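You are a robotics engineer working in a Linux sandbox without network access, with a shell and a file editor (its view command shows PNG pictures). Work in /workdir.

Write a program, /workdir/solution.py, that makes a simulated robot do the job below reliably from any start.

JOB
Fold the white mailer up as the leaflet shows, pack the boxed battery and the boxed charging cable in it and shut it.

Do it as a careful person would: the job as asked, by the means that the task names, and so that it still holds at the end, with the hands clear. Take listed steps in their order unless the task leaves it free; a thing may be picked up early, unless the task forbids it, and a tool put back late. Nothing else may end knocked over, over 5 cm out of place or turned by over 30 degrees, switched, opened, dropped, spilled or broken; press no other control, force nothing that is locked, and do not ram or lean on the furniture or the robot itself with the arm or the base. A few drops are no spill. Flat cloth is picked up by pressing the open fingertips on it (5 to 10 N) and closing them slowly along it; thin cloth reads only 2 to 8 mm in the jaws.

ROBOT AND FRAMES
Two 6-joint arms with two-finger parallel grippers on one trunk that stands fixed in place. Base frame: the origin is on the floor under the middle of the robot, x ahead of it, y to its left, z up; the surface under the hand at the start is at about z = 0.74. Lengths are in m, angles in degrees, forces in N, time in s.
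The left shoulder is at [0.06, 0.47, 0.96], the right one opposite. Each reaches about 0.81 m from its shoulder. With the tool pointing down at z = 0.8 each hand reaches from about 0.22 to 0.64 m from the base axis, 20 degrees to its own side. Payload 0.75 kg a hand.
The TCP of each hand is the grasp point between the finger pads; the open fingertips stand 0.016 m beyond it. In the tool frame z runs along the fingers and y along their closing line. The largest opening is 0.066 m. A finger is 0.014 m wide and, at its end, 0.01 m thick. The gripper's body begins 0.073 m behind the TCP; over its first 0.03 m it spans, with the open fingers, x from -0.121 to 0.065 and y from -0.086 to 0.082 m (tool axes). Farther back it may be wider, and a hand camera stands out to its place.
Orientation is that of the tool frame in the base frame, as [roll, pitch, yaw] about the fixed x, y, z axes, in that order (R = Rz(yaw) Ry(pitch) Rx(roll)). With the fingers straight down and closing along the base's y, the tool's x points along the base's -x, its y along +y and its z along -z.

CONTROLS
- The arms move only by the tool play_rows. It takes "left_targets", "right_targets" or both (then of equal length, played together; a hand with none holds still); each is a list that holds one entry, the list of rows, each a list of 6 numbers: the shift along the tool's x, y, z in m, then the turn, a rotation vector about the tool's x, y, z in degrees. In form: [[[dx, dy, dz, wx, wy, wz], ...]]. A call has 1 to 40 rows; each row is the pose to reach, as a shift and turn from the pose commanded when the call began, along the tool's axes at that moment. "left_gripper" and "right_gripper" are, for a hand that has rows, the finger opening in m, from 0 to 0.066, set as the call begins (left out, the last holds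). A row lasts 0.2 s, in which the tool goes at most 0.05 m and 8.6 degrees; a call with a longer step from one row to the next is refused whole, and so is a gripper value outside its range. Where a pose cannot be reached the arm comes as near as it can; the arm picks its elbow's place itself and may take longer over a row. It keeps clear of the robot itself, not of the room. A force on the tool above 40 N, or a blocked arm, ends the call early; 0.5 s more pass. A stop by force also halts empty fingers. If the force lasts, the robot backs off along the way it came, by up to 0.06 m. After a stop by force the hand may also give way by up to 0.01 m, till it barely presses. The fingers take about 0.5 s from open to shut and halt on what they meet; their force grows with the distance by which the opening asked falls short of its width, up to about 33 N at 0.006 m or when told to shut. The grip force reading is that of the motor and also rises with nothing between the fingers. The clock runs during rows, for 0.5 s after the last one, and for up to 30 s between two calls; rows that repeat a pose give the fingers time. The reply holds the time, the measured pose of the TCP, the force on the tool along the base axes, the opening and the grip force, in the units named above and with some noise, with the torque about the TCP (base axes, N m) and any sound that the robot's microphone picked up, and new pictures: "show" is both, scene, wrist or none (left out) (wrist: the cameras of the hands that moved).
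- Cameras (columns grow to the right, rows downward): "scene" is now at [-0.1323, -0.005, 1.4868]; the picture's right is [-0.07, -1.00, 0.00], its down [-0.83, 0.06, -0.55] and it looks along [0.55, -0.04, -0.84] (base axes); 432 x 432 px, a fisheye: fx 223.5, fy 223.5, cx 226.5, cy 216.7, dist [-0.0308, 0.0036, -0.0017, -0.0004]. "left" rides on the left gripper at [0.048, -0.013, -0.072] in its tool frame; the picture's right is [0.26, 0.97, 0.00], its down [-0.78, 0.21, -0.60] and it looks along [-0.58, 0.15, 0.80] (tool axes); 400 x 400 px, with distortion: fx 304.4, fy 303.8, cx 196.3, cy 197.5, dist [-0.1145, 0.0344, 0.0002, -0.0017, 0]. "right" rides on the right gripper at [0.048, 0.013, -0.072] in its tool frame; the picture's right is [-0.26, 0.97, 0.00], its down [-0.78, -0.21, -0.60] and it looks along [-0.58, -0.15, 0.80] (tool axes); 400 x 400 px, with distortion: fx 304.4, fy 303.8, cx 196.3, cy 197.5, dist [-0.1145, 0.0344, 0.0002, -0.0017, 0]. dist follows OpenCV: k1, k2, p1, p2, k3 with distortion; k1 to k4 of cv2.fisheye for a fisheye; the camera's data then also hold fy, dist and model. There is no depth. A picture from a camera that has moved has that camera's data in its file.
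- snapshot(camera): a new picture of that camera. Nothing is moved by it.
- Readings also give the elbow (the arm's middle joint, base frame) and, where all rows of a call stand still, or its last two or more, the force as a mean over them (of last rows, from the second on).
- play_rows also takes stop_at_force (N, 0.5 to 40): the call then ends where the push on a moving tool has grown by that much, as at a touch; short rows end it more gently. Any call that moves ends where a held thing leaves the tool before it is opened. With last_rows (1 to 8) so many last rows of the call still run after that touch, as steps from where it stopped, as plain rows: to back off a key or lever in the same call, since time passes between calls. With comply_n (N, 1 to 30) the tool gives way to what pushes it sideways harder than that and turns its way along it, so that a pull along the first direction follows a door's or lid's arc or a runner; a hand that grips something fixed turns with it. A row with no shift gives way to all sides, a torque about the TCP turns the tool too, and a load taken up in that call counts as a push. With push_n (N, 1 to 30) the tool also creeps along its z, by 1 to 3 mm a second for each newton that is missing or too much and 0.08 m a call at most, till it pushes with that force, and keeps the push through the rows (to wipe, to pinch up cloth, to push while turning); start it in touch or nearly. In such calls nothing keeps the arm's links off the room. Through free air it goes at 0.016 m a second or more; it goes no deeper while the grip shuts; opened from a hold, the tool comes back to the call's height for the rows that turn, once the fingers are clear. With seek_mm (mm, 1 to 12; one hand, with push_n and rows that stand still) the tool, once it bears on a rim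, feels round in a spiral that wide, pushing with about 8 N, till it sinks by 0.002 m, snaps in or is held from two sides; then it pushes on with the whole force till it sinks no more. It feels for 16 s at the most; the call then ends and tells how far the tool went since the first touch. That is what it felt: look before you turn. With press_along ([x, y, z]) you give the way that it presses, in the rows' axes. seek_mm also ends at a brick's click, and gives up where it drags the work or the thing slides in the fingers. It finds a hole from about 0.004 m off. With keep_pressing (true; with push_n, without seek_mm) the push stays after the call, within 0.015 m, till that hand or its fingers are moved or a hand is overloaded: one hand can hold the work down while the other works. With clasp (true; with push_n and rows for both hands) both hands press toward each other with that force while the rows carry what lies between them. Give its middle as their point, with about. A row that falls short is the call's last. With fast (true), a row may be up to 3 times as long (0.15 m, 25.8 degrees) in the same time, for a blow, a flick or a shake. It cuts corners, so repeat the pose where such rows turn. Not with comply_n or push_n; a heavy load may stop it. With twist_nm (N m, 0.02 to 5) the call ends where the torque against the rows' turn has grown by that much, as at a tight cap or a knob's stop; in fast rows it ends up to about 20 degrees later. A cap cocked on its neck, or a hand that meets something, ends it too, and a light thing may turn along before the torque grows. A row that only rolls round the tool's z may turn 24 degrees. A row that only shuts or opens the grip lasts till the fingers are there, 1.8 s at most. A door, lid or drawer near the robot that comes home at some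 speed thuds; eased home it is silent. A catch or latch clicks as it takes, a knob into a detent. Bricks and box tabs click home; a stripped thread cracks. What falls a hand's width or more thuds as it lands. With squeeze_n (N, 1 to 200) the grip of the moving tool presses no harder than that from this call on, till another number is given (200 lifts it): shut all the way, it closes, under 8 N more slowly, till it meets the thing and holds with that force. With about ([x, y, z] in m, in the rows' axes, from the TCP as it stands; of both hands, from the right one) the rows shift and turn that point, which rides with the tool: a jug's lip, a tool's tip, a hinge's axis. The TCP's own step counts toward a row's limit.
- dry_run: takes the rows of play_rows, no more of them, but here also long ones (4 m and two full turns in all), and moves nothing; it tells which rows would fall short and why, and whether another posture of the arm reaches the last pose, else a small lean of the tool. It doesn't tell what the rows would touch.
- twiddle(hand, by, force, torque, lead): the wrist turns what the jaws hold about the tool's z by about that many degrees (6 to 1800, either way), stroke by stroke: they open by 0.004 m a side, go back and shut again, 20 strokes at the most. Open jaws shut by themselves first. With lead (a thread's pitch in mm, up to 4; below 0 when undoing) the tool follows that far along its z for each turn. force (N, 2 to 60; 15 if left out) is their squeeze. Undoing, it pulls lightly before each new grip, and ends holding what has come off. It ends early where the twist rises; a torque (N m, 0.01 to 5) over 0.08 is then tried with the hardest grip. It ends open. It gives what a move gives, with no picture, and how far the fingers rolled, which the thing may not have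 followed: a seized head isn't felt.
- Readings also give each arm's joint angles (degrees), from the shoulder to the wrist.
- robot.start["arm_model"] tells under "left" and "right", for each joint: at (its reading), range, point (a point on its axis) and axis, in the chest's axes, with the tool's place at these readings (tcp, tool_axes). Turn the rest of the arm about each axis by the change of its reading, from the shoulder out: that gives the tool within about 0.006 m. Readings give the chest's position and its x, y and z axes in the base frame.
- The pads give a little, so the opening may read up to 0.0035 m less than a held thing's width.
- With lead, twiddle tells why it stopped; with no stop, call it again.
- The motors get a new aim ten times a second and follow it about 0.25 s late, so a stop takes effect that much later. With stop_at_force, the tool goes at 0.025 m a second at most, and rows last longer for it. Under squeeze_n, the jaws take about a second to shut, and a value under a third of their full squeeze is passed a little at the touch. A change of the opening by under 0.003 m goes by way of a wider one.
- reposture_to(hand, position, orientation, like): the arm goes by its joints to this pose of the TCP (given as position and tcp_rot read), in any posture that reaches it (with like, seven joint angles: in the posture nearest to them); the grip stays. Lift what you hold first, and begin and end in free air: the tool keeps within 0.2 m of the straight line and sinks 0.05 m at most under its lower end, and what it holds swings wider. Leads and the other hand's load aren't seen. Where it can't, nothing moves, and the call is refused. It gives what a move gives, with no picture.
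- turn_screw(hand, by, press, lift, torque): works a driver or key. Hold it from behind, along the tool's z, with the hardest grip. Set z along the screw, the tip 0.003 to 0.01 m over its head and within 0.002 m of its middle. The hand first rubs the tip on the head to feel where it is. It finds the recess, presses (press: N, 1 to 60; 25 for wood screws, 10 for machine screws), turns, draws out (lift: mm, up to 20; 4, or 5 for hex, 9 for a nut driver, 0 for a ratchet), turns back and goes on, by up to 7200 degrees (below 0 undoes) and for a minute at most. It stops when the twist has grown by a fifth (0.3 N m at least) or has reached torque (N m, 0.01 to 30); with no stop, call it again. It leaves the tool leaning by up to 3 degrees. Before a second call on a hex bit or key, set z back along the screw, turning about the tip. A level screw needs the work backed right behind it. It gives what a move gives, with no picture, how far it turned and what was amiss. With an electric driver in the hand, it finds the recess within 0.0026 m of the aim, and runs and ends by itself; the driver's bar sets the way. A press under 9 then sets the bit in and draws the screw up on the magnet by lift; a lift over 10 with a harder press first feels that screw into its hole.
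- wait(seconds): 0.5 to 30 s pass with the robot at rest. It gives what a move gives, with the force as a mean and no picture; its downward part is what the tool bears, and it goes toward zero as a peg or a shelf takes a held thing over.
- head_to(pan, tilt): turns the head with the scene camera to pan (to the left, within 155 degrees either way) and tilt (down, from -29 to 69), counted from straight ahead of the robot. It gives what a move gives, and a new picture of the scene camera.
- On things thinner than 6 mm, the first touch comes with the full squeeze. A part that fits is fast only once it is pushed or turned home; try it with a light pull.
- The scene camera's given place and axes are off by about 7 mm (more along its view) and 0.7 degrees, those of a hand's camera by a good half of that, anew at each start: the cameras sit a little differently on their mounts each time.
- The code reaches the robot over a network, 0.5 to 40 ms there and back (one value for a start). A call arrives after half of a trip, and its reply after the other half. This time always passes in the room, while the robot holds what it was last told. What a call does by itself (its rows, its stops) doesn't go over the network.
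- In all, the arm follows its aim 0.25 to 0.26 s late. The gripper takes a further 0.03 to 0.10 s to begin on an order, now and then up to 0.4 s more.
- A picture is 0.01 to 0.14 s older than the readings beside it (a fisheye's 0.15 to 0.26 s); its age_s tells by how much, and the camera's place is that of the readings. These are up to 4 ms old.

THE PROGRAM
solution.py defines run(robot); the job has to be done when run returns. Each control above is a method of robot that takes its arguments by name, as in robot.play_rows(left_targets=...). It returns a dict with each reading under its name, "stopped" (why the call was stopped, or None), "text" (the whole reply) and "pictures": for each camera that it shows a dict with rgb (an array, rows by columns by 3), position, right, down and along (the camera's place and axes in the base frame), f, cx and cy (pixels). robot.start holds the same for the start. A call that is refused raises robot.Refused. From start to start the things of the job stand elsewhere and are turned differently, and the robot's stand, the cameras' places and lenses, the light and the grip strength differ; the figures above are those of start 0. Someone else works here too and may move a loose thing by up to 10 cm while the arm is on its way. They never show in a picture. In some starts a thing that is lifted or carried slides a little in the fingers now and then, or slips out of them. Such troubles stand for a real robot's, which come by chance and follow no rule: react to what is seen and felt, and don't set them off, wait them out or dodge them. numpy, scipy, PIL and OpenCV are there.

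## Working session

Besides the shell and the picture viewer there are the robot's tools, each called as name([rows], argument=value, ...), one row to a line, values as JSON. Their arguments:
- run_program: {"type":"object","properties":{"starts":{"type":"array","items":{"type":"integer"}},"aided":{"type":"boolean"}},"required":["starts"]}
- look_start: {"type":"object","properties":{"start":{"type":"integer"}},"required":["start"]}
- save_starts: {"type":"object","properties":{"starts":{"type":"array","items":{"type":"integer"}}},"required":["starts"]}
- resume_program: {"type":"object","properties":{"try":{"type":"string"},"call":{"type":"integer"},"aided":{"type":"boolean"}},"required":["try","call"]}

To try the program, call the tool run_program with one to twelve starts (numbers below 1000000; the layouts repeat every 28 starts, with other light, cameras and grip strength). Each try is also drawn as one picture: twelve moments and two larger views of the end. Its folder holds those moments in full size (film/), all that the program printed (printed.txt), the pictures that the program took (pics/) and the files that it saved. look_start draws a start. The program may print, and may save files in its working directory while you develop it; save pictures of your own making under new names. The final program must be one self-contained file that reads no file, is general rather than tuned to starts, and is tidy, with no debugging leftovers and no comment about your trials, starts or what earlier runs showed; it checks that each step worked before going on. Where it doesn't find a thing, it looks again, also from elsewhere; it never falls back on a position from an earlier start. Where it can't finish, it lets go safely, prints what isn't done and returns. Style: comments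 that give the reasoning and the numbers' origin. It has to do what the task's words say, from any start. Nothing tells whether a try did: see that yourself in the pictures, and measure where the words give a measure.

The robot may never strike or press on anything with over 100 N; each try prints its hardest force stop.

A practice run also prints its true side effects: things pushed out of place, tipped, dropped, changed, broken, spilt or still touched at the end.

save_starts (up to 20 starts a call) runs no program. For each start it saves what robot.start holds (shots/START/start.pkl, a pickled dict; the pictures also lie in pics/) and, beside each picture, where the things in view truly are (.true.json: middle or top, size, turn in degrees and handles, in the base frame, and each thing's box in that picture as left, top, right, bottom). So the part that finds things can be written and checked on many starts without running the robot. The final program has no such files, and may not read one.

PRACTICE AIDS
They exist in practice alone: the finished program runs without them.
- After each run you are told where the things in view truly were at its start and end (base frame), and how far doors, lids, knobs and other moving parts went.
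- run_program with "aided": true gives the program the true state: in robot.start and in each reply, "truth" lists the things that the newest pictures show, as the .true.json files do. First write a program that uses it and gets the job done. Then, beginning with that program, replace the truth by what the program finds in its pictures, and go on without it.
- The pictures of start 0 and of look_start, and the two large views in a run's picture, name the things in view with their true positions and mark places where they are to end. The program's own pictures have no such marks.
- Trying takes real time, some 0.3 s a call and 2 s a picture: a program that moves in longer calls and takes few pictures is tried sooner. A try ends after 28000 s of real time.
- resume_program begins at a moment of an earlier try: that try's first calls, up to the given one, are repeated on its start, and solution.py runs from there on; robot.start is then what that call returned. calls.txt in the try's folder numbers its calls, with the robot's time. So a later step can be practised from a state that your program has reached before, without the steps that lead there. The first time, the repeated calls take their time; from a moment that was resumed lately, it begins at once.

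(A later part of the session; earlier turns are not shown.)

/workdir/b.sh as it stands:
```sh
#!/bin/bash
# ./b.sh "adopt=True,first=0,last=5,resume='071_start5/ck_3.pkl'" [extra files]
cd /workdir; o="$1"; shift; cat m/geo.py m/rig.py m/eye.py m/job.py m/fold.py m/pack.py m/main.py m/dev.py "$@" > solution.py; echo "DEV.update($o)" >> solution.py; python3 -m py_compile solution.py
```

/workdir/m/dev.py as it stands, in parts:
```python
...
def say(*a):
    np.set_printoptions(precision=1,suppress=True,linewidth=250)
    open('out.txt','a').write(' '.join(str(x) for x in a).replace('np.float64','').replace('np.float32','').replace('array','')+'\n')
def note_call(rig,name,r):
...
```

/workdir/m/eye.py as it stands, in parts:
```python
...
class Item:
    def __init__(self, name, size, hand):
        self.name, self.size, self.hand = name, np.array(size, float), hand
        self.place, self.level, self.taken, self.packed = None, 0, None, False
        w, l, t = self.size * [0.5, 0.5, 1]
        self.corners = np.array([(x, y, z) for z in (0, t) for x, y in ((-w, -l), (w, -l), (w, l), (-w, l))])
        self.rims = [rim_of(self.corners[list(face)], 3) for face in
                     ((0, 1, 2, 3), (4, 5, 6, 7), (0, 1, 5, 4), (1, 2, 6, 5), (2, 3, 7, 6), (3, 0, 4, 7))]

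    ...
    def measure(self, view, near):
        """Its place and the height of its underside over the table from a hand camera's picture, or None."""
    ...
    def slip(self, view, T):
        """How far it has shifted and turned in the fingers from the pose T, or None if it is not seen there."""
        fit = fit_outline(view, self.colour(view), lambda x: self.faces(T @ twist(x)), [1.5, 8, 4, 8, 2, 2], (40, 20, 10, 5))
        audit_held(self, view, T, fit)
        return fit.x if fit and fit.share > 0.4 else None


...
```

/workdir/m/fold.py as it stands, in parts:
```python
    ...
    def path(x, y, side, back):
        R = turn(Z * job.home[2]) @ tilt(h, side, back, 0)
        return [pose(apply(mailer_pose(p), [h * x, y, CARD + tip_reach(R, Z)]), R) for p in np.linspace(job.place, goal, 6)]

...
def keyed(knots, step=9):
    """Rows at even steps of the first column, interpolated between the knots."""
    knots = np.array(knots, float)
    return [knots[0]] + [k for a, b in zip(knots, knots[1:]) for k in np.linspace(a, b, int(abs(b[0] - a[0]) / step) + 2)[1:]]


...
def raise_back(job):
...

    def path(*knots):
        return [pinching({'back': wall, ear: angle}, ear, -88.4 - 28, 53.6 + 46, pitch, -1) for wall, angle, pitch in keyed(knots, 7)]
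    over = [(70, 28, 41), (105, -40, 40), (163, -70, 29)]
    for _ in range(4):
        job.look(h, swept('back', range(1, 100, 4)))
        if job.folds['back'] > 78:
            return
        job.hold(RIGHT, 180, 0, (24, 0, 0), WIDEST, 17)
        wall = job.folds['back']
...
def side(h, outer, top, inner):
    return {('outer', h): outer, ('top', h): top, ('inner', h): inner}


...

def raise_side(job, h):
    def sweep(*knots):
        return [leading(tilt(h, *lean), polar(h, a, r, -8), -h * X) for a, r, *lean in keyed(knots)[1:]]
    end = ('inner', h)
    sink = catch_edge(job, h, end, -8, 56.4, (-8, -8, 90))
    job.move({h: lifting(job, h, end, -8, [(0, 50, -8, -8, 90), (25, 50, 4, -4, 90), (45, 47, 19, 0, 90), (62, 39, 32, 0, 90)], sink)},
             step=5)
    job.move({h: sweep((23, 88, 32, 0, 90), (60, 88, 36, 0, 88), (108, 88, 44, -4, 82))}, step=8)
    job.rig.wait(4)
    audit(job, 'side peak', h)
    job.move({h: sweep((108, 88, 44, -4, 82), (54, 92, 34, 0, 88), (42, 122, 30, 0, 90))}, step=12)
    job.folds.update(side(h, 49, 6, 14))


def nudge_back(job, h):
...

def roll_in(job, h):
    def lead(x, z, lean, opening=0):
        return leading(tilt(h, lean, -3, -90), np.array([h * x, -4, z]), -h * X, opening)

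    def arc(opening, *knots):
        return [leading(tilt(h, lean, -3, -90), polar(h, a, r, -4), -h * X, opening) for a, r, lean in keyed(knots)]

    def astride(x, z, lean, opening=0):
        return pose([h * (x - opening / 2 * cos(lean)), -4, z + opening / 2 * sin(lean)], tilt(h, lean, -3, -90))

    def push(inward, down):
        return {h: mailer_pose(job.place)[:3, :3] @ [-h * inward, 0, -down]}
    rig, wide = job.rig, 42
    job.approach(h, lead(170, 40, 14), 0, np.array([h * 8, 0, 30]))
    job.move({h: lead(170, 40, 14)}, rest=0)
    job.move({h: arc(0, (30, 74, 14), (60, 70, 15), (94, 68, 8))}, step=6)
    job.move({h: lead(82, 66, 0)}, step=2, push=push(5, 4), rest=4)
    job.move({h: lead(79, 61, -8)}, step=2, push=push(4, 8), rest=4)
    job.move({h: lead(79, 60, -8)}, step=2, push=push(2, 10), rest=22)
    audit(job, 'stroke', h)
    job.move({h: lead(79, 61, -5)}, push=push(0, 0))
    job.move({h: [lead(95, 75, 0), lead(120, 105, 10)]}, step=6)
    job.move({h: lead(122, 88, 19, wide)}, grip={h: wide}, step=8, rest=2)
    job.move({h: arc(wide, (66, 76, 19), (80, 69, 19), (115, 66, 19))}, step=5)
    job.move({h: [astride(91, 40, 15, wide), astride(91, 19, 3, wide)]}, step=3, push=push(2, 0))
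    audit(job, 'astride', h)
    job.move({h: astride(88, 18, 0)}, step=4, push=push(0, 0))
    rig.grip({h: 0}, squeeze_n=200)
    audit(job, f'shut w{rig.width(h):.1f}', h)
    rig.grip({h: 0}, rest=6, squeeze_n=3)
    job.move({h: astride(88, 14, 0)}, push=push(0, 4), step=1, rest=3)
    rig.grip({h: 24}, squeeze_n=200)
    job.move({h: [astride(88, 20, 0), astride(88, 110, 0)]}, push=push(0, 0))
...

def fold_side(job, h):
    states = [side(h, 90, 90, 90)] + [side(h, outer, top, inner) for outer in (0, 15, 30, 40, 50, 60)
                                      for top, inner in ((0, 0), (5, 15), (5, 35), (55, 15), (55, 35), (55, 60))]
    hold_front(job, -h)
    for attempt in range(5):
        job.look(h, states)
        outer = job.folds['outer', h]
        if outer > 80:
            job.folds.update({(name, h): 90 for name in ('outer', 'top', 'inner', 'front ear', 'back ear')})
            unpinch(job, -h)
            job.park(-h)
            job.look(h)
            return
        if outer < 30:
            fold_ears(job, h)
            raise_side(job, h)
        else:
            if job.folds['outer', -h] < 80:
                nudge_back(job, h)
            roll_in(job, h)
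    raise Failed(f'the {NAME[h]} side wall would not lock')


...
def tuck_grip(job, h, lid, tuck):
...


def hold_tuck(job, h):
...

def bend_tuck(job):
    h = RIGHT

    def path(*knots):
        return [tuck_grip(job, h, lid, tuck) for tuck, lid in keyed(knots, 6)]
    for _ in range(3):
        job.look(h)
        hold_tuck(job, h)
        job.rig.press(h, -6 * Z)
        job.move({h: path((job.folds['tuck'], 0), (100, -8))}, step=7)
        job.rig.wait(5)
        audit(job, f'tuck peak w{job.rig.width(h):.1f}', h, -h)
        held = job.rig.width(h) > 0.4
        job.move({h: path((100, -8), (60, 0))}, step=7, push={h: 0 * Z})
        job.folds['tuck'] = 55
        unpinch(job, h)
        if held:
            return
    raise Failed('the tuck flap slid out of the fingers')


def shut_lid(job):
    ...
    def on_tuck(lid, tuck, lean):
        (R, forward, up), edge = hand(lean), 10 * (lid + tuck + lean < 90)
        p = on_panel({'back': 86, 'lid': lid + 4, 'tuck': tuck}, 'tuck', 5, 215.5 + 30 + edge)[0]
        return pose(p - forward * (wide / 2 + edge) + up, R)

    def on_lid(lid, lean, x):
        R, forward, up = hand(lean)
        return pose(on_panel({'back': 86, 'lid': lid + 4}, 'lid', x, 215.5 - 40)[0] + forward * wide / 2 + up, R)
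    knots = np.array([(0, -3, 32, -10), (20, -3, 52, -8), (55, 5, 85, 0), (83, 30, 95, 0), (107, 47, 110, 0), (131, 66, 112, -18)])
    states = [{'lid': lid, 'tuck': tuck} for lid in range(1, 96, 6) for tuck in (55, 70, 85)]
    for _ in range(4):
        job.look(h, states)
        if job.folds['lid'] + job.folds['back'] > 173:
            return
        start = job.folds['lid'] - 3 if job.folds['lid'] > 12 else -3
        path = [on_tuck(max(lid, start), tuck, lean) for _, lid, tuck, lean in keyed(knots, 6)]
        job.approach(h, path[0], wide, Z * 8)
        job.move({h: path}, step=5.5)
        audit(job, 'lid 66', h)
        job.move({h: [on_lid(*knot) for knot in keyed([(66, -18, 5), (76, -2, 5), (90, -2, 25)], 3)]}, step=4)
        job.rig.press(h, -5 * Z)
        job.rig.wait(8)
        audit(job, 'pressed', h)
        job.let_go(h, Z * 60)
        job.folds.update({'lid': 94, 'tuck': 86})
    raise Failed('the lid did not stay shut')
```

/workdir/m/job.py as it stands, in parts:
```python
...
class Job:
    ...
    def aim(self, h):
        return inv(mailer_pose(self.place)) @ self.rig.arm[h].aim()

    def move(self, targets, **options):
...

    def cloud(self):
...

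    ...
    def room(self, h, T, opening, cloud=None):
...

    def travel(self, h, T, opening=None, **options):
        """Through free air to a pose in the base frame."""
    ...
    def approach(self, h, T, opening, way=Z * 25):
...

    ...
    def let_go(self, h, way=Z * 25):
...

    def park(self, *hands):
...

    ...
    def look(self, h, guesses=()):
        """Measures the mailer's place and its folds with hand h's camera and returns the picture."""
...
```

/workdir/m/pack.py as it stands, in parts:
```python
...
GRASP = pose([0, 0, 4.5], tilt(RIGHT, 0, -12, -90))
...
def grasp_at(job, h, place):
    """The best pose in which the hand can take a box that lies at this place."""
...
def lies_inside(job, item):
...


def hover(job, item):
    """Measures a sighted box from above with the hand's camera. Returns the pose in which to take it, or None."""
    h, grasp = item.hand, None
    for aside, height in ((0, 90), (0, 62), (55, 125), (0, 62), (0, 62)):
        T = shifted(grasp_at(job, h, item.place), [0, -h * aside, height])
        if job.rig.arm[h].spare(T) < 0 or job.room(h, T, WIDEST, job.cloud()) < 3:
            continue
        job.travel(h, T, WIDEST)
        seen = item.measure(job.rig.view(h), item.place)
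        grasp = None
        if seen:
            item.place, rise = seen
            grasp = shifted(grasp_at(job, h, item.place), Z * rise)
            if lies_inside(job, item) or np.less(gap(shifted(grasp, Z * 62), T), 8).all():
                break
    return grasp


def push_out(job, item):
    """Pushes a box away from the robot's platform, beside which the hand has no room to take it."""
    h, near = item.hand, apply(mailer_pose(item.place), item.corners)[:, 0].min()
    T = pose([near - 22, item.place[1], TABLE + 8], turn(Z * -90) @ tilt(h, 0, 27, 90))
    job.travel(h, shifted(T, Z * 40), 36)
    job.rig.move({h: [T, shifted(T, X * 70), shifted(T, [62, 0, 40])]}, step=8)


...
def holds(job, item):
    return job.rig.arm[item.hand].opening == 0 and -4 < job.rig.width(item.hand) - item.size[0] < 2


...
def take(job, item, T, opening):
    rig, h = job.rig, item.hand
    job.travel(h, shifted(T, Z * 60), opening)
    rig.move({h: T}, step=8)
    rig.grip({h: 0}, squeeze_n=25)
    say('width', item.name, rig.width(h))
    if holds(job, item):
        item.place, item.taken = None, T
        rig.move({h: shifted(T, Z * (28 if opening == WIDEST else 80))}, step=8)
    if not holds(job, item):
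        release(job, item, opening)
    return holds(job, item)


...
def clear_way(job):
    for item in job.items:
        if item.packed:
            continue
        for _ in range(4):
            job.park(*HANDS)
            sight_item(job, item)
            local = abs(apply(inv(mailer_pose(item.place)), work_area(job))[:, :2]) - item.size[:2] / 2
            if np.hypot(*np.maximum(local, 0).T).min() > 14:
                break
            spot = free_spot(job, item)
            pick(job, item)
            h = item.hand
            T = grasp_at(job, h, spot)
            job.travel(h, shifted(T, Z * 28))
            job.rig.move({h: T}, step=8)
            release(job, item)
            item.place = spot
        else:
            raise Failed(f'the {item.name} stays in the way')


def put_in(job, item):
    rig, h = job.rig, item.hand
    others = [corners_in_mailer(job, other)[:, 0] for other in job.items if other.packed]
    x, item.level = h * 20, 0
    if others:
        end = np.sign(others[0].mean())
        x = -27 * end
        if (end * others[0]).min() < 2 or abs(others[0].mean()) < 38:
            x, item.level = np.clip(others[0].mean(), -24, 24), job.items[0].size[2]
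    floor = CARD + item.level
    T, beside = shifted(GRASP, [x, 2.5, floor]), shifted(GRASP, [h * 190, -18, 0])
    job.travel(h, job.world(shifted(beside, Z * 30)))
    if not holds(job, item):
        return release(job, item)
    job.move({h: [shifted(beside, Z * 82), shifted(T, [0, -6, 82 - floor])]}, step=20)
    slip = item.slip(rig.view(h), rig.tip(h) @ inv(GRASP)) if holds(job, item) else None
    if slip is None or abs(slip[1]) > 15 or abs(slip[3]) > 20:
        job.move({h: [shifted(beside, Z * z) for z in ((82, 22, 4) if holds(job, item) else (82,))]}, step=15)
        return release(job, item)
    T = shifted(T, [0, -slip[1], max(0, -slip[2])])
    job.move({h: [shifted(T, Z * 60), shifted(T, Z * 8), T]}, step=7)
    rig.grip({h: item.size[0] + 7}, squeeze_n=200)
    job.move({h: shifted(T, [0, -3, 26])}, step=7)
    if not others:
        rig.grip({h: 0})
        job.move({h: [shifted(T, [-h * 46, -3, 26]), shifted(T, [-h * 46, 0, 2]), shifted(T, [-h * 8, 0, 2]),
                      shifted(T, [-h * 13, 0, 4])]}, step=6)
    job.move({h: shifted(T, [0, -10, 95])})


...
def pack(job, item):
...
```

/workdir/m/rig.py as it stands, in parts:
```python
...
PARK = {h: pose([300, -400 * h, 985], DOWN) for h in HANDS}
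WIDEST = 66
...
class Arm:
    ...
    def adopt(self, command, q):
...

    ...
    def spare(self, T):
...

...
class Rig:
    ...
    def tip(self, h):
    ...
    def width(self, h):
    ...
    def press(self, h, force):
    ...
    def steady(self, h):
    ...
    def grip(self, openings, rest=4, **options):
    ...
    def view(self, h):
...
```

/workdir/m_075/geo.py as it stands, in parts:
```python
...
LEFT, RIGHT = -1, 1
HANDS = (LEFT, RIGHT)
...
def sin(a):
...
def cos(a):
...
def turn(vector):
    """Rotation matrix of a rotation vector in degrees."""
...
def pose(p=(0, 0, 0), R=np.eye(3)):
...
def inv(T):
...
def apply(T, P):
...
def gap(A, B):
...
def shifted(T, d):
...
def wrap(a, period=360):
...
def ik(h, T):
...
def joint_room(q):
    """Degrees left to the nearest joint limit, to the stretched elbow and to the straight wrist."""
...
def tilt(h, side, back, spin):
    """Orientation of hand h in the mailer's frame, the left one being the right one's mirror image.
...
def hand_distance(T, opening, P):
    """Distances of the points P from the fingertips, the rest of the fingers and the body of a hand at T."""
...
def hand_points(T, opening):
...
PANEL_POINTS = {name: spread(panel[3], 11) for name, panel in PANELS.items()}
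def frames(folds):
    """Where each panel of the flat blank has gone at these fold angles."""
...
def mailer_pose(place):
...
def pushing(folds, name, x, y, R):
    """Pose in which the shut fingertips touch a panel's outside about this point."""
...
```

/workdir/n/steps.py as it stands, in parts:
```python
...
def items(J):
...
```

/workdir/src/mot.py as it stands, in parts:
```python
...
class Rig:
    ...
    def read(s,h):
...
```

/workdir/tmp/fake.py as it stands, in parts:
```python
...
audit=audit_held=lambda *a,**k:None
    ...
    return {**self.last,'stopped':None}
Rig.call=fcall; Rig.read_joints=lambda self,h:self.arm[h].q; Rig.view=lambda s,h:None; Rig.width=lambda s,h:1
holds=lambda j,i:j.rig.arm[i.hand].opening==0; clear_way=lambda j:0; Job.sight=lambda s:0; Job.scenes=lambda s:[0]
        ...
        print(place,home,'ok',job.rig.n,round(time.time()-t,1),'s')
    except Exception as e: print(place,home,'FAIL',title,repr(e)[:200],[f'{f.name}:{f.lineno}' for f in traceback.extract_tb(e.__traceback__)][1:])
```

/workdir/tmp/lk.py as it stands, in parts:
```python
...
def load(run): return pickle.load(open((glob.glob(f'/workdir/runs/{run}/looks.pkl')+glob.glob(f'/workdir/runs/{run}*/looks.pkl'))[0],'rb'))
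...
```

View /workdir/tmp/a.png

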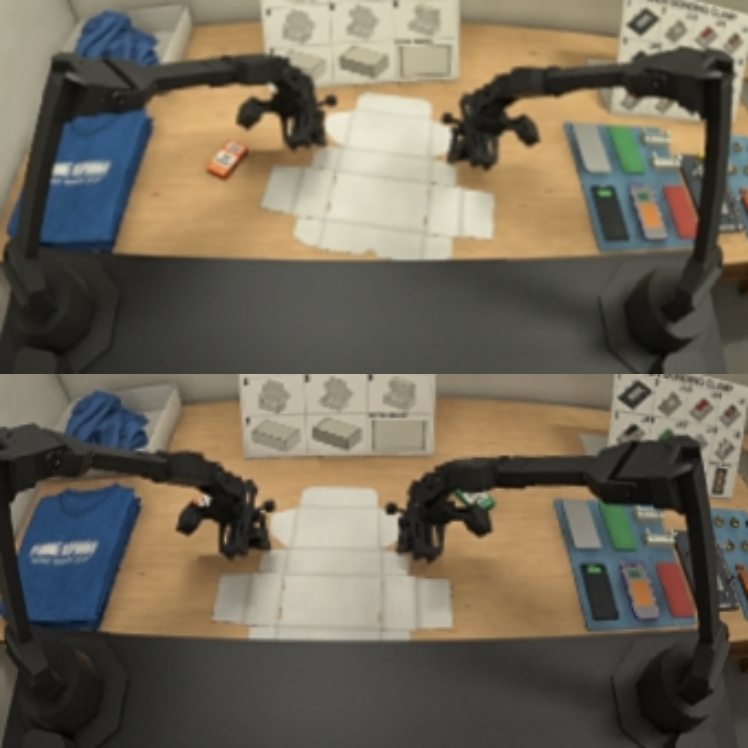

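```bash
cd /workdir; export OMP_NUM_THREADS=1; cat > tmp/stop.py <<'E'
exec(open('/workdir/tmp/fake.py').read().split("for place,home,its")[0])
job=Job(R); job.home=np.array((355,0,-90.)); job.place=job.home+0; job.folds.update({'front':89,'back':86,**side(1,90,90,90),**side(-1,90,90,90),**{(n+' ear',h):90 for n in('front','back') for h in HANDS},('wing',1):93,('wing',-1):93})
for h in HANDS: job.rig.arm[h].q=ik(h,PARK[h]); job.rig.arm[h].adopt(PARK[h],ik(h,PARK[h]))
poses=[]; mv=Job.move
def rec(s,t,**o):
    for h,T in t.items():
        if h==RIGHT: poses.extend([T] if np.ndim(T)==2 else T)
    return mv(s,t,**o)
Job.move=rec; bend_tuck(job); shut_lid(job); Job.move=mv
other=np.concatenate([np.concatenate(hand_points(T,50)) for T in poses[::2]])
cl=[]
for lid in (-8,0,20):
    F=frames({**job.folds,'lid':lid,'tuck':0}); cl+=[apply(F[n],P) for n,P in PANEL_POINTS.items()]
cl=np.concatenate(cl); res=[]
for x in (50,70):
 for sd in range(10,61,10):
  for bk in range(0,51,10):
   for sp in range(-180,180,30):
    Rr=tilt(LEFT,sd,bk,sp); T=pushing({'back':86},'back',-x,53.6+45,Rr)
    jr=min(joint_room(ik(LEFT,mailer_pose((hx,0,-90))@shifted(T,d))) for hx in (335,380) for d in (0*Z,[0,15,0]))
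    if jr<4: continue
    d=hand_distance(T,0,cl); f,b=hand_points(T,0)
    res.append((round(min(d[1].min()*3,d[2].min(),np.min(hand_distance(T,0,other))*0.7,jr*2,b[:,2].min()),1),x,sd,bk,sp,d[1].min().round(1),d[2].min().round(1),np.min(hand_distance(T,0,other)).round(1),round(jr),round(np.r_[f,b][:,1].max())))
for r in sorted(res)[::-1][:14]: print(*r)
E
python3 tmp/stop.py; python3 - <<'E'
import pickle,numpy as np
np.set_printoptions(precision=1,suppress=True,linewidth=200)
for run,a in (('076_start39',221),('076_start34',223),('076_start29',223)):
    L=pickle.load(open(f'/workdir/runs/{run}/log.pkl','rb'))
    print(run,[ (l['n'],round(l['r']['left_position'][2]*1000,1),round(l['r']['left_gripper_width']*1000,1),round(l['r']['left_wrist_force'][2],1)) for l in L if a-3<=l['n']<a+9 and l['name']=='play_rows'])
E
```

```text
16.1 70 60 20 -150 5.4 16.7 35.4 11 188
15.1 70 60 20 -180 5.8 15.1 49.8 12 186
12.0 70 50 30 90 5.2 12.0 48.7 6 243
12.0 70 50 30 -180 8.5 21.0 45.5 6 215
11.8 70 50 30 120 4.9 11.8 55.9 6 244
11.8 70 50 30 -60 4.9 11.8 55.9 6 211
11.7 70 50 30 -120 4.6 23.1 40.8 6 220
11.6 70 50 30 150 5.6 15.6 62.5 6 225
11.6 70 50 30 -30 5.6 15.6 62.5 6 220
11.4 70 50 20 150 3.8 15.0 58.7 13 204
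11.4 70 50 20 -30 3.8 15.0 58.6 13 191
10.7 70 40 30 -180 7.6 18.5 25.8 5 218
10.6 70 60 20 150 4.7 28.5 63.5 11 204
10.5 70 40 30 0 7.6 10.5 49.2 5 218
076_start39 [(218, 807.7, 42.0, 3.5), (219, 779.3, 39.5, 6.2), (222, 775.1, 41.8, -7.7), (223, 775.2, 5.5, -0.4), (226, 775.3, 6.2, -0.9), (227, 768.7, 6.7, 10.1), (228, 762.2, 24.5, 4.5), (229, 868.6, 24.5, -8.6)]
076_start34 [(220, 806.1, 41.3, 5.5), (221, 780.0, 42.2, 5.9), (224, 777.3, 41.7, -8.8), (225, 779.2, 5.8, -0.9), (228, 779.3, 6.4, -0.4), (229, 768.1, 6.4, 7.9), (230, 762.8, 23.6, 3.7), (231, 868.6, 23.6, -8.1)]
076_start29 [(220, 810.2, 42.5, 4.0), (221, 781.6, 42.3, 5.7), (224, 777.5, 41.8, -7.6), (225, 780.0, 5.6, 0.8), (228, 780.2, 6.5, -0.9), (229, 768.1, 7.0, 7.5), (230, 763.6, 23.9, 4.6), (231, 868.5, 23.9, -8.8)]
```

```bash
cd /workdir; export OMP_NUM_THREADS=1; cat > tmp/s2.py <<'E'
exec(open('/workdir/tmp/stop.py').read().split("for x in (50,70)")[0])
import itertools
for x,sd,bk,sp in ((70,60,20,-150),(70,58,22,-165),(72,55,18,165),(75,55,15,165),(75,50,15,160),(78,55,12,170)):
    T=pushing({'back':86},'back',-x,53.6+45,tilt(LEFT,sd,bk,sp)); d=hand_distance(T,0,cl)
    Q=np.array([ik(LEFT,mailer_pose(p)@shifted(T,e)) for p in itertools.product((330,385),(-18,18),(-97,-83)) for e in (0*Z,[-12,15,8])])
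    print(x,sd,bk,sp,d[1].min().round(1),d[2].min().round(1),np.min(hand_distance(T,0,other)).round(),Q.min(0),Q.max(0))
E
python3 tmp/s2.py; grep -n "" runs/076_start39/ck_5.txt; python3 - <<'E'
t=eval(open('/workdir/runs/076_start39/ck_5.txt').read())[0]*100
print([l.strip()[:50] for l in open('/workdir/runs/076_start39/calls.txt') if l[0].isdigit() and abs(float(l.split()[1])-t)<4])
E
```

```text
70 60 20 -150 5.4 16.7 35.0 [  21.4   43.2   55.5   65.7   57.3 -154.6] [  31.    64.   103.7   88.9   78.1 -128.2]
70 58 22 -165 4.5 11.7 43.0 [  21.6   43.3   52.3   63.4   57.9 -135.1] [  31.    65.   102.    85.1   79.8 -109.4]
72 55 18 165 6.4 23.2 49.0 [  22.4   40.5   57.3   61.2   52.7 -105.2] [ 32.1  61.3 104.3  84.1  74.9 -81. ]
75 55 15 165 6.8 20.8 49.0 [  22.6   39.    62.    62.1   50.  -108.8] [ 32.4  58.8 106.9  86.7  71.6 -84.4]
75 50 15 160 6.2 21.2 40.0 [ 23.7  37.6  60.1  56.8  47.5 -95.8] [ 33.5  58.2 105.4  79.   70.8 -74.3]
78 55 12 170 6.7 8.0 55.0 [  22.8   37.6   66.5   63.3   47.5 -117.8] [ 32.9  56.4 109.5  89.8  68.3 -93. ]
1:[5.196000000000001, 0.3089, 0.1395, 0.9418, 0.2987, -0.4034, 1.0006]
['237 518.4 s play_rows', '238 519.6 s play_rows', '239 519.6 s snapshot', '240 519.7 s snapshot', '241 520.9 s play_rows']
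```

```bash
cd /workdir; export OMP_NUM_THREADS=1; cat > tmp/s3.py <<'E'
exec(open('/workdir/tmp/stop.py').read().split("for x in (50,70)")[0].replace("(-8,0,20)","(-3,20)"))
import itertools
cl=cl[(cl[:,0]<10)&(cl[:,1]>-30)]
for x in (15,30,45):
 res=[]
 for z in (30,45):
  for sd in range(40,81,8):
   for bk in range(10,51,6):
    for sp in range(-180,180,15):
     T=pushing({'back':86},'back',-x,53.6+z,tilt(LEFT,sd,bk,sp)); f,b=hand_points(T,0)
     if b[:,2].min()<12: continue
     jr=min(joint_room(ik(LEFT,mailer_pose(p)@shifted(T,e))) for p,e in (((335,10,-85),0*Z),((378,-10,-85),[-15,8,8]),((378,-10,-95),[-15,8,8])))
     if jr<1: continue
     d=hand_distance(T,0,cl); o=np.min(hand_distance(T,0,other))
     res.append((round(min(d[1].min()*4,d[2].min(),o*0.7,jr*4,b[:,2].min()*0.7),1),x,z,sd,bk,sp,d[1].min().round(1),d[2].min().round(1),o.round(1),round(jr),round(b[:,2].min()),round(np.r_[f,b][:,1].max())))
 for r in sorted(res)[::-1][:5]: print(*r)
E
python3 tmp/s3.py
```

```text
-6.8 15 45 56 22 -180 -1.7 -4.7 15.1 5 22 189
-10.2 15 30 48 22 -75 -2.5 -7.1 19.9 1 13 179
-11.2 15 30 48 22 -165 -2.8 -7.7 6.4 3 22 188
-12.1 15 45 48 22 -180 -2.5 -12.1 2.1 5 36 190
-12.4 15 30 48 22 -180 -1.7 -12.4 9.0 3 21 189
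4.1 30 45 56 28 -165 2.2 7.0 29.2 1 19 200
1.4 30 45 56 22 -180 0.4 6.8 26.2 6 22 189
-0.5 30 45 48 28 105 2.1 -0.5 30.3 1 22 239
-2.5 30 30 48 22 -180 -0.6 -1.5 14.0 5 21 189
-4.7 30 45 48 28 90 2.9 -4.7 27.2 1 23 241
11.1 45 45 56 22 -180 2.8 15.5 37.7 7 22 189
10.1 45 45 56 28 -180 5.4 19.5 37.2 3 18 206
10.0 45 45 48 28 -180 6.0 10.8 21.8 3 31 209
9.2 45 45 56 28 165 3.8 13.5 41.3 2 16 211
7.0 45 45 56 28 -165 3.5 7.0 38.3 3 19 200
```

```bash
cd /workdir; export OMP_NUM_THREADS=1; python3 - <<'E'
p='m/fold.py'; s=open(p).read()
s=s.replace('''def bend_tuck(job):''','''def back_up(job):
    """Sets the left fingertips against the back wall, so that the light mailer can neither slide nor tip backward."""
    T = pushing({'back': job.folds['back'] + 1}, 'back', -47, 53.6 + 45, tilt(LEFT, 56, 24, 180))
    if gap(job.aim(LEFT), T)[0] > 15:
        job.approach(LEFT, T, 0, np.array([-18, 16, 12]))
    job.move({LEFT: T}, step=4, push={LEFT: 0 * Z})
    job.rig.steady(LEFT)


def bend_tuck(job):''')
s=s.replace('''    def path(*knots):
        return [tuck_grip(job, h, lid, tuck) for tuck, lid in keyed(knots, 6)]
    for _ in range(3):
        job.look(h)
        hold_tuck(job, h)
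        job.rig.press(h, -6 * Z)
        job.move({h: path((job.folds['tuck'], 0), (100, -8))}, step=7)
''','''    def path(first, last):
        return [tuck_grip(job, h, 0, tuck) for tuck, in keyed([[first], [last]], 6)]
    for _ in range(3):
        back_up(job)
        job.look(h)
        hold_tuck(job, h)
        job.rig.press(h, -2 * Z)
        job.move({h: path(job.folds['tuck'], 100)}, step=7)
''').replace("job.move({h: path((100, -8), (60, 0))}, step=7, push={h: 0 * Z})","job.move({h: path(100, 60)}, step=7, push={h: 0 * Z})")
s=s.replace("'tuck', 5, 215.5 + 30 + edge)","'tuck', -25, 215.5 + 30 + edge)")
s=s.replace("def on_lid(lid, lean, x):","def on_lid(lid, lean):").replace("'lid', x, 215.5 - 40)","'lid', -25, 215.5 - 40)").replace("keyed([(66, -18, 5), (76, -2, 5), (90, -2, 25)], 3)","keyed([(66, -18), (76, -2), (90, -2)], 3)")
s=s.replace('''            return
        start = job.folds['lid'] - 3 if''','''            return job.let_go(LEFT, np.array([-18, 16, 12]))
        back_up(job)
        job.look(h)
        start = job.folds['lid'] - 3 if''')
# seating of the side wall
s=s.replace('''    def astride(x, z, lean, opening=0):
        return pose([h * (x - opening / 2 * cos(lean)), -4, z + opening / 2 * sin(lean)], tilt(h, lean, -3, -90))

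''','').replace("def roll_in(job, h):",'''def astride(h, x, z, lean=0, opening=0):
    return pose([h * (x - opening / 2 * cos(lean)), -4, z + opening / 2 * sin(lean)], tilt(h, lean, -3, -90))


def roll_in(job, h):''')
a=s.index("    job.move({h: [astride(91, 40, 15, wide)"); b=s.index("def fold_side(")
s=s[:a]+'''    job.move({h: [astride(h, 91, 40, 15, wide), astride(h, 91, 19, 3, wide)]}, step=3, push=push(2, 0))
    audit(job, 'astride', h)


def seat(job, h):
    """Pinches the rolled-over wall and strokes it down till its two tabs have clicked into the floor."""
    rig = job.rig
    for top, squeeze in ((18, 3), (26, 5), (26, 8), (26, 3)):
        job.move({h: astride(h, 88, top)}, step=4, push={h: 0 * Z})
        rig.grip({h: 0}, squeeze_n=200)
        audit(job, f'shut w{rig.width(h):.1f}', h)
        rig.grip({h: 0}, rest=6, squeeze_n=squeeze)
        job.move({h: astride(h, 88, 14)}, push={h: -4 * Z}, step=1, rest=3)
        rig.grip({h: 24}, squeeze_n=200)
        if rig.clicks >= 2:
            break
    job.move({h: [astride(h, 88, 20), astride(h, 88, 110)]}, push={h: 0 * Z})
    job.folds.update(side(h, 90, 90, 90))


'''+s[b:]
s=s.replace("    rig, wide = job.rig, 42\n","    wide = 42\n")
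s=s.replace('''        if outer > 80:
            job.folds.update''','''        if outer > 80 and job.rig.clicks >= 2:
            job.rig.clicks = 0
            job.folds.update''').replace('''            raise_side(job, h)
        else:
            if job.folds['outer', -h] < 80:
                nudge_back(job, h)
            roll_in(job, h)
''','''            raise_side(job, h)
        elif outer < 80:
            if job.folds['outer', -h] < 80:
                nudge_back(job, h)
            roll_in(job, h)
            seat(job, h)
        else:
            job.approach(h, astride(h, 88, 50), 24, Z * 40)
            seat(job, h)
''')
open(p,'w').write(s)

p='m/pack.py'; s=open(p).read()
a=s.index("    h, grasp = item.hand, None"); b=s.index("def push_out(")
s=s[:a]+'''    h, grasp = item.hand, None
    for roll, height in ((0, 90), (0, 62), (25, 95), (-25, 95), (0, 62)):
        T = grasp_at(job, h, item.place) @ pose(R=turn(X * roll))
        T = shifted(T, Z * height if roll == 0 else -T[:3, 2] * height)
        if job.rig.arm[h].spare(T) < 0 or job.room(h, T, WIDEST, job.cloud()) < 3:
            continue
        job.travel(h, T, WIDEST)
        seen = item.measure(job.rig.view(h), item.place)
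        if seen:
            item.place, rise = seen
            before, grasp = grasp, shifted(grasp_at(job, h, item.place), Z * rise)
            if lies_inside(job, item) or before is not None and max(gap(before, grasp)) < 5:
                break
    return grasp


'''+s[b:]
s=s.replace("-4 < job.rig.width(item.hand) - item.size[0] < 2","abs(job.rig.width(item.hand) - item.size[0]) < 4")
s=s.replace("        item.place, item.taken = None, T\n","        skew = wrap(np.degrees(np.arctan2(T[1, 1], T[0, 1])) - 180 - item.place[2], 180)\n        item.place, item.taken, item.grasp = None, T, pose(R=turn(Z * skew)) @ GRASP\n")
s=s.replace("T, beside = shifted(GRASP, [x, 2.5, floor]), shifted(GRASP, [h * 190, -18, 0])","T, beside = shifted(item.grasp, [x, 2.5, floor]), shifted(item.grasp, [h * 190, -18, 0])")
s=s.replace("rig.tip(h) @ inv(GRASP))","rig.tip(h) @ inv(item.grasp))")
s=s.replace("    T = shifted(T, [0, -slip[1], max(0, -slip[2])])\n","    T = pose([x, 2.5 - slip[1], floor + max(0, -slip[2])], turn(Z * -slip[5])) @ item.grasp\n")
s=s.replace("            T = grasp_at(job, h, spot)\n","            T = grasp_at(job, h, spot)\n")
open(p,'w').write(s)
p='m/eye.py'; s=open(p).read()
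s=s.replace("self.place, self.level, self.taken, self.packed = None, 0, None, False","self.place, self.level, self.taken, self.grasp, self.packed = None, 0, None, None, False").replace("[1.5, 8, 4, 8, 2, 2]","[1.5, 8, 4, 8, 2, 4]")
open(p,'w').write(s)
E
./b.sh ""; cat > tmp/s4.py <<'E'
exec(open('/workdir/tmp/fake.py').read().split("for place,home,its")[0])
print(GRASP.round(2))
for a in (0,10,-10,180,190):
    T=mailer_pose((400,-300,33+a))@GRASP; print(a,wrap(np.degrees(np.arctan2(T[1, 1], T[0, 1])) - 180 - 33, 180).round(1),end='; ')
for place in ((335,10,-85),(355,0,-90),(380,-12,-96),(380,15,-84)):
    job=Job(R); job.home=np.array((355,0,-90.)); job.place=np.array(place,float); job.folds.update({'front':89,'back':86,**side(1,90,90,90),**side(-1,90,90,90),**{(n+' ear',h):90 for n in('front','back') for h in HANDS},('wing',1):93,('wing',-1):93})
    for h in HANDS: job.rig.arm[h].q=ik(h,PARK[h]); job.rig.arm[h].adopt(PARK[h],ik(h,PARK[h]))
    rooms={h:99 for h in HANDS}; ch=check_hands
    def check_hands(rig,paths,grip):
        ch(rig,paths,grip)
        for h,p in paths.items(): rooms[h]=min(rooms[h],*(joint_room(q) for q,_ in p))
    try: bend_tuck(job); shut_lid(job); job.park(*HANDS); print(place,'ok',rooms)
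    except Exception as e: print(place,'FAIL',repr(e)[:200],[f'{f.name}:{f.lineno}' for f in traceback.extract_tb(e.__traceback__)][1:])
    check_hands=ch
E
sed -i 's/^Rig.call=fcall;/Rig.clicks=property(lambda s:2,lambda s,v:0); Rig.call=fcall;/' tmp/fake.py; python3 tmp/s4.py | sed 's/np.float64//g'
```

```text
[[-0.   1.   0.   0. ]
 [ 1.   0.   0.2  0. ]
 [ 0.2  0.  -1.   4.5]
 [ 0.   0.   0.   1. ]]
0 0.0; 10 10.0; -10 -10.0; 180 0.0; 190 10.0; HANDS 26 17
(335, 10, -85) ok {-1: (20.34882551076521), 1: (20.495901396994284)}
HANDS 26 17
(355, 0, -90) ok {-1: (14.135567637403064), 1: (20.906023162115915)}
HANDS 26 17
(380, -12, -96) ok {-1: (3.5032576214986477), 1: (20.045112945247553)}
unreachable [ 43.7  57.8  11.3  13.9 104.9 -47.5] [454.  -23.4 969.9]
(380, 15, -84) FAIL Failed('the right hand cannot reach a pose') ['bend_tuck:1330', 'hold_tuck:1287', 'pinch:1039', 'approach:879', 'travel:842', 'joints:293']
```

```bash
cd /workdir; ls; ls m; wc -l m/*.py; cat b.sh; cat o.sh
```

```text
__pycache__
b.sh
design.py
last.sh
lg.py
m
m_075
mont.py
n
o.sh
pics
runs
shots
solution.py
src
start0
tmp
dev.py
eye.py
fold.py
geo.py
job.py
main.py
pack.py
rig.py
  112 m/dev.py
  355 m/eye.py
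  438 m/fold.py
  247 m/geo.py
  151 m/job.py
   59 m/main.py
  220 m/pack.py
  187 m/rig.py
 1769 total
#!/bin/bash
# ./b.sh "adopt=True,first=0,last=5,resume='071_start5/ck_3.pkl'" [extra files]
cd /workdir; o="$1"; shift; cat m/geo.py m/rig.py m/eye.py m/job.py m/fold.py m/pack.py m/main.py m/dev.py "$@" > solution.py; echo "DEV.update($o)" >> solution.py; python3 -m py_compile solution.py
#!/bin/bash
# ./o.sh RUN [regex to drop] [width]
cd /workdir; for d in runs/$1*; do echo "# $d"; grep -vE "^(sight|calibrated|bias|resumed|width)${2:+|$2}" $d/out.txt | sed -E 's/ +/ /g; s/\[ /[/g; s/\. /  /g; s/ +/ /g; s/\.\]/]/g' | cut -c1-${3:-170}; done
```

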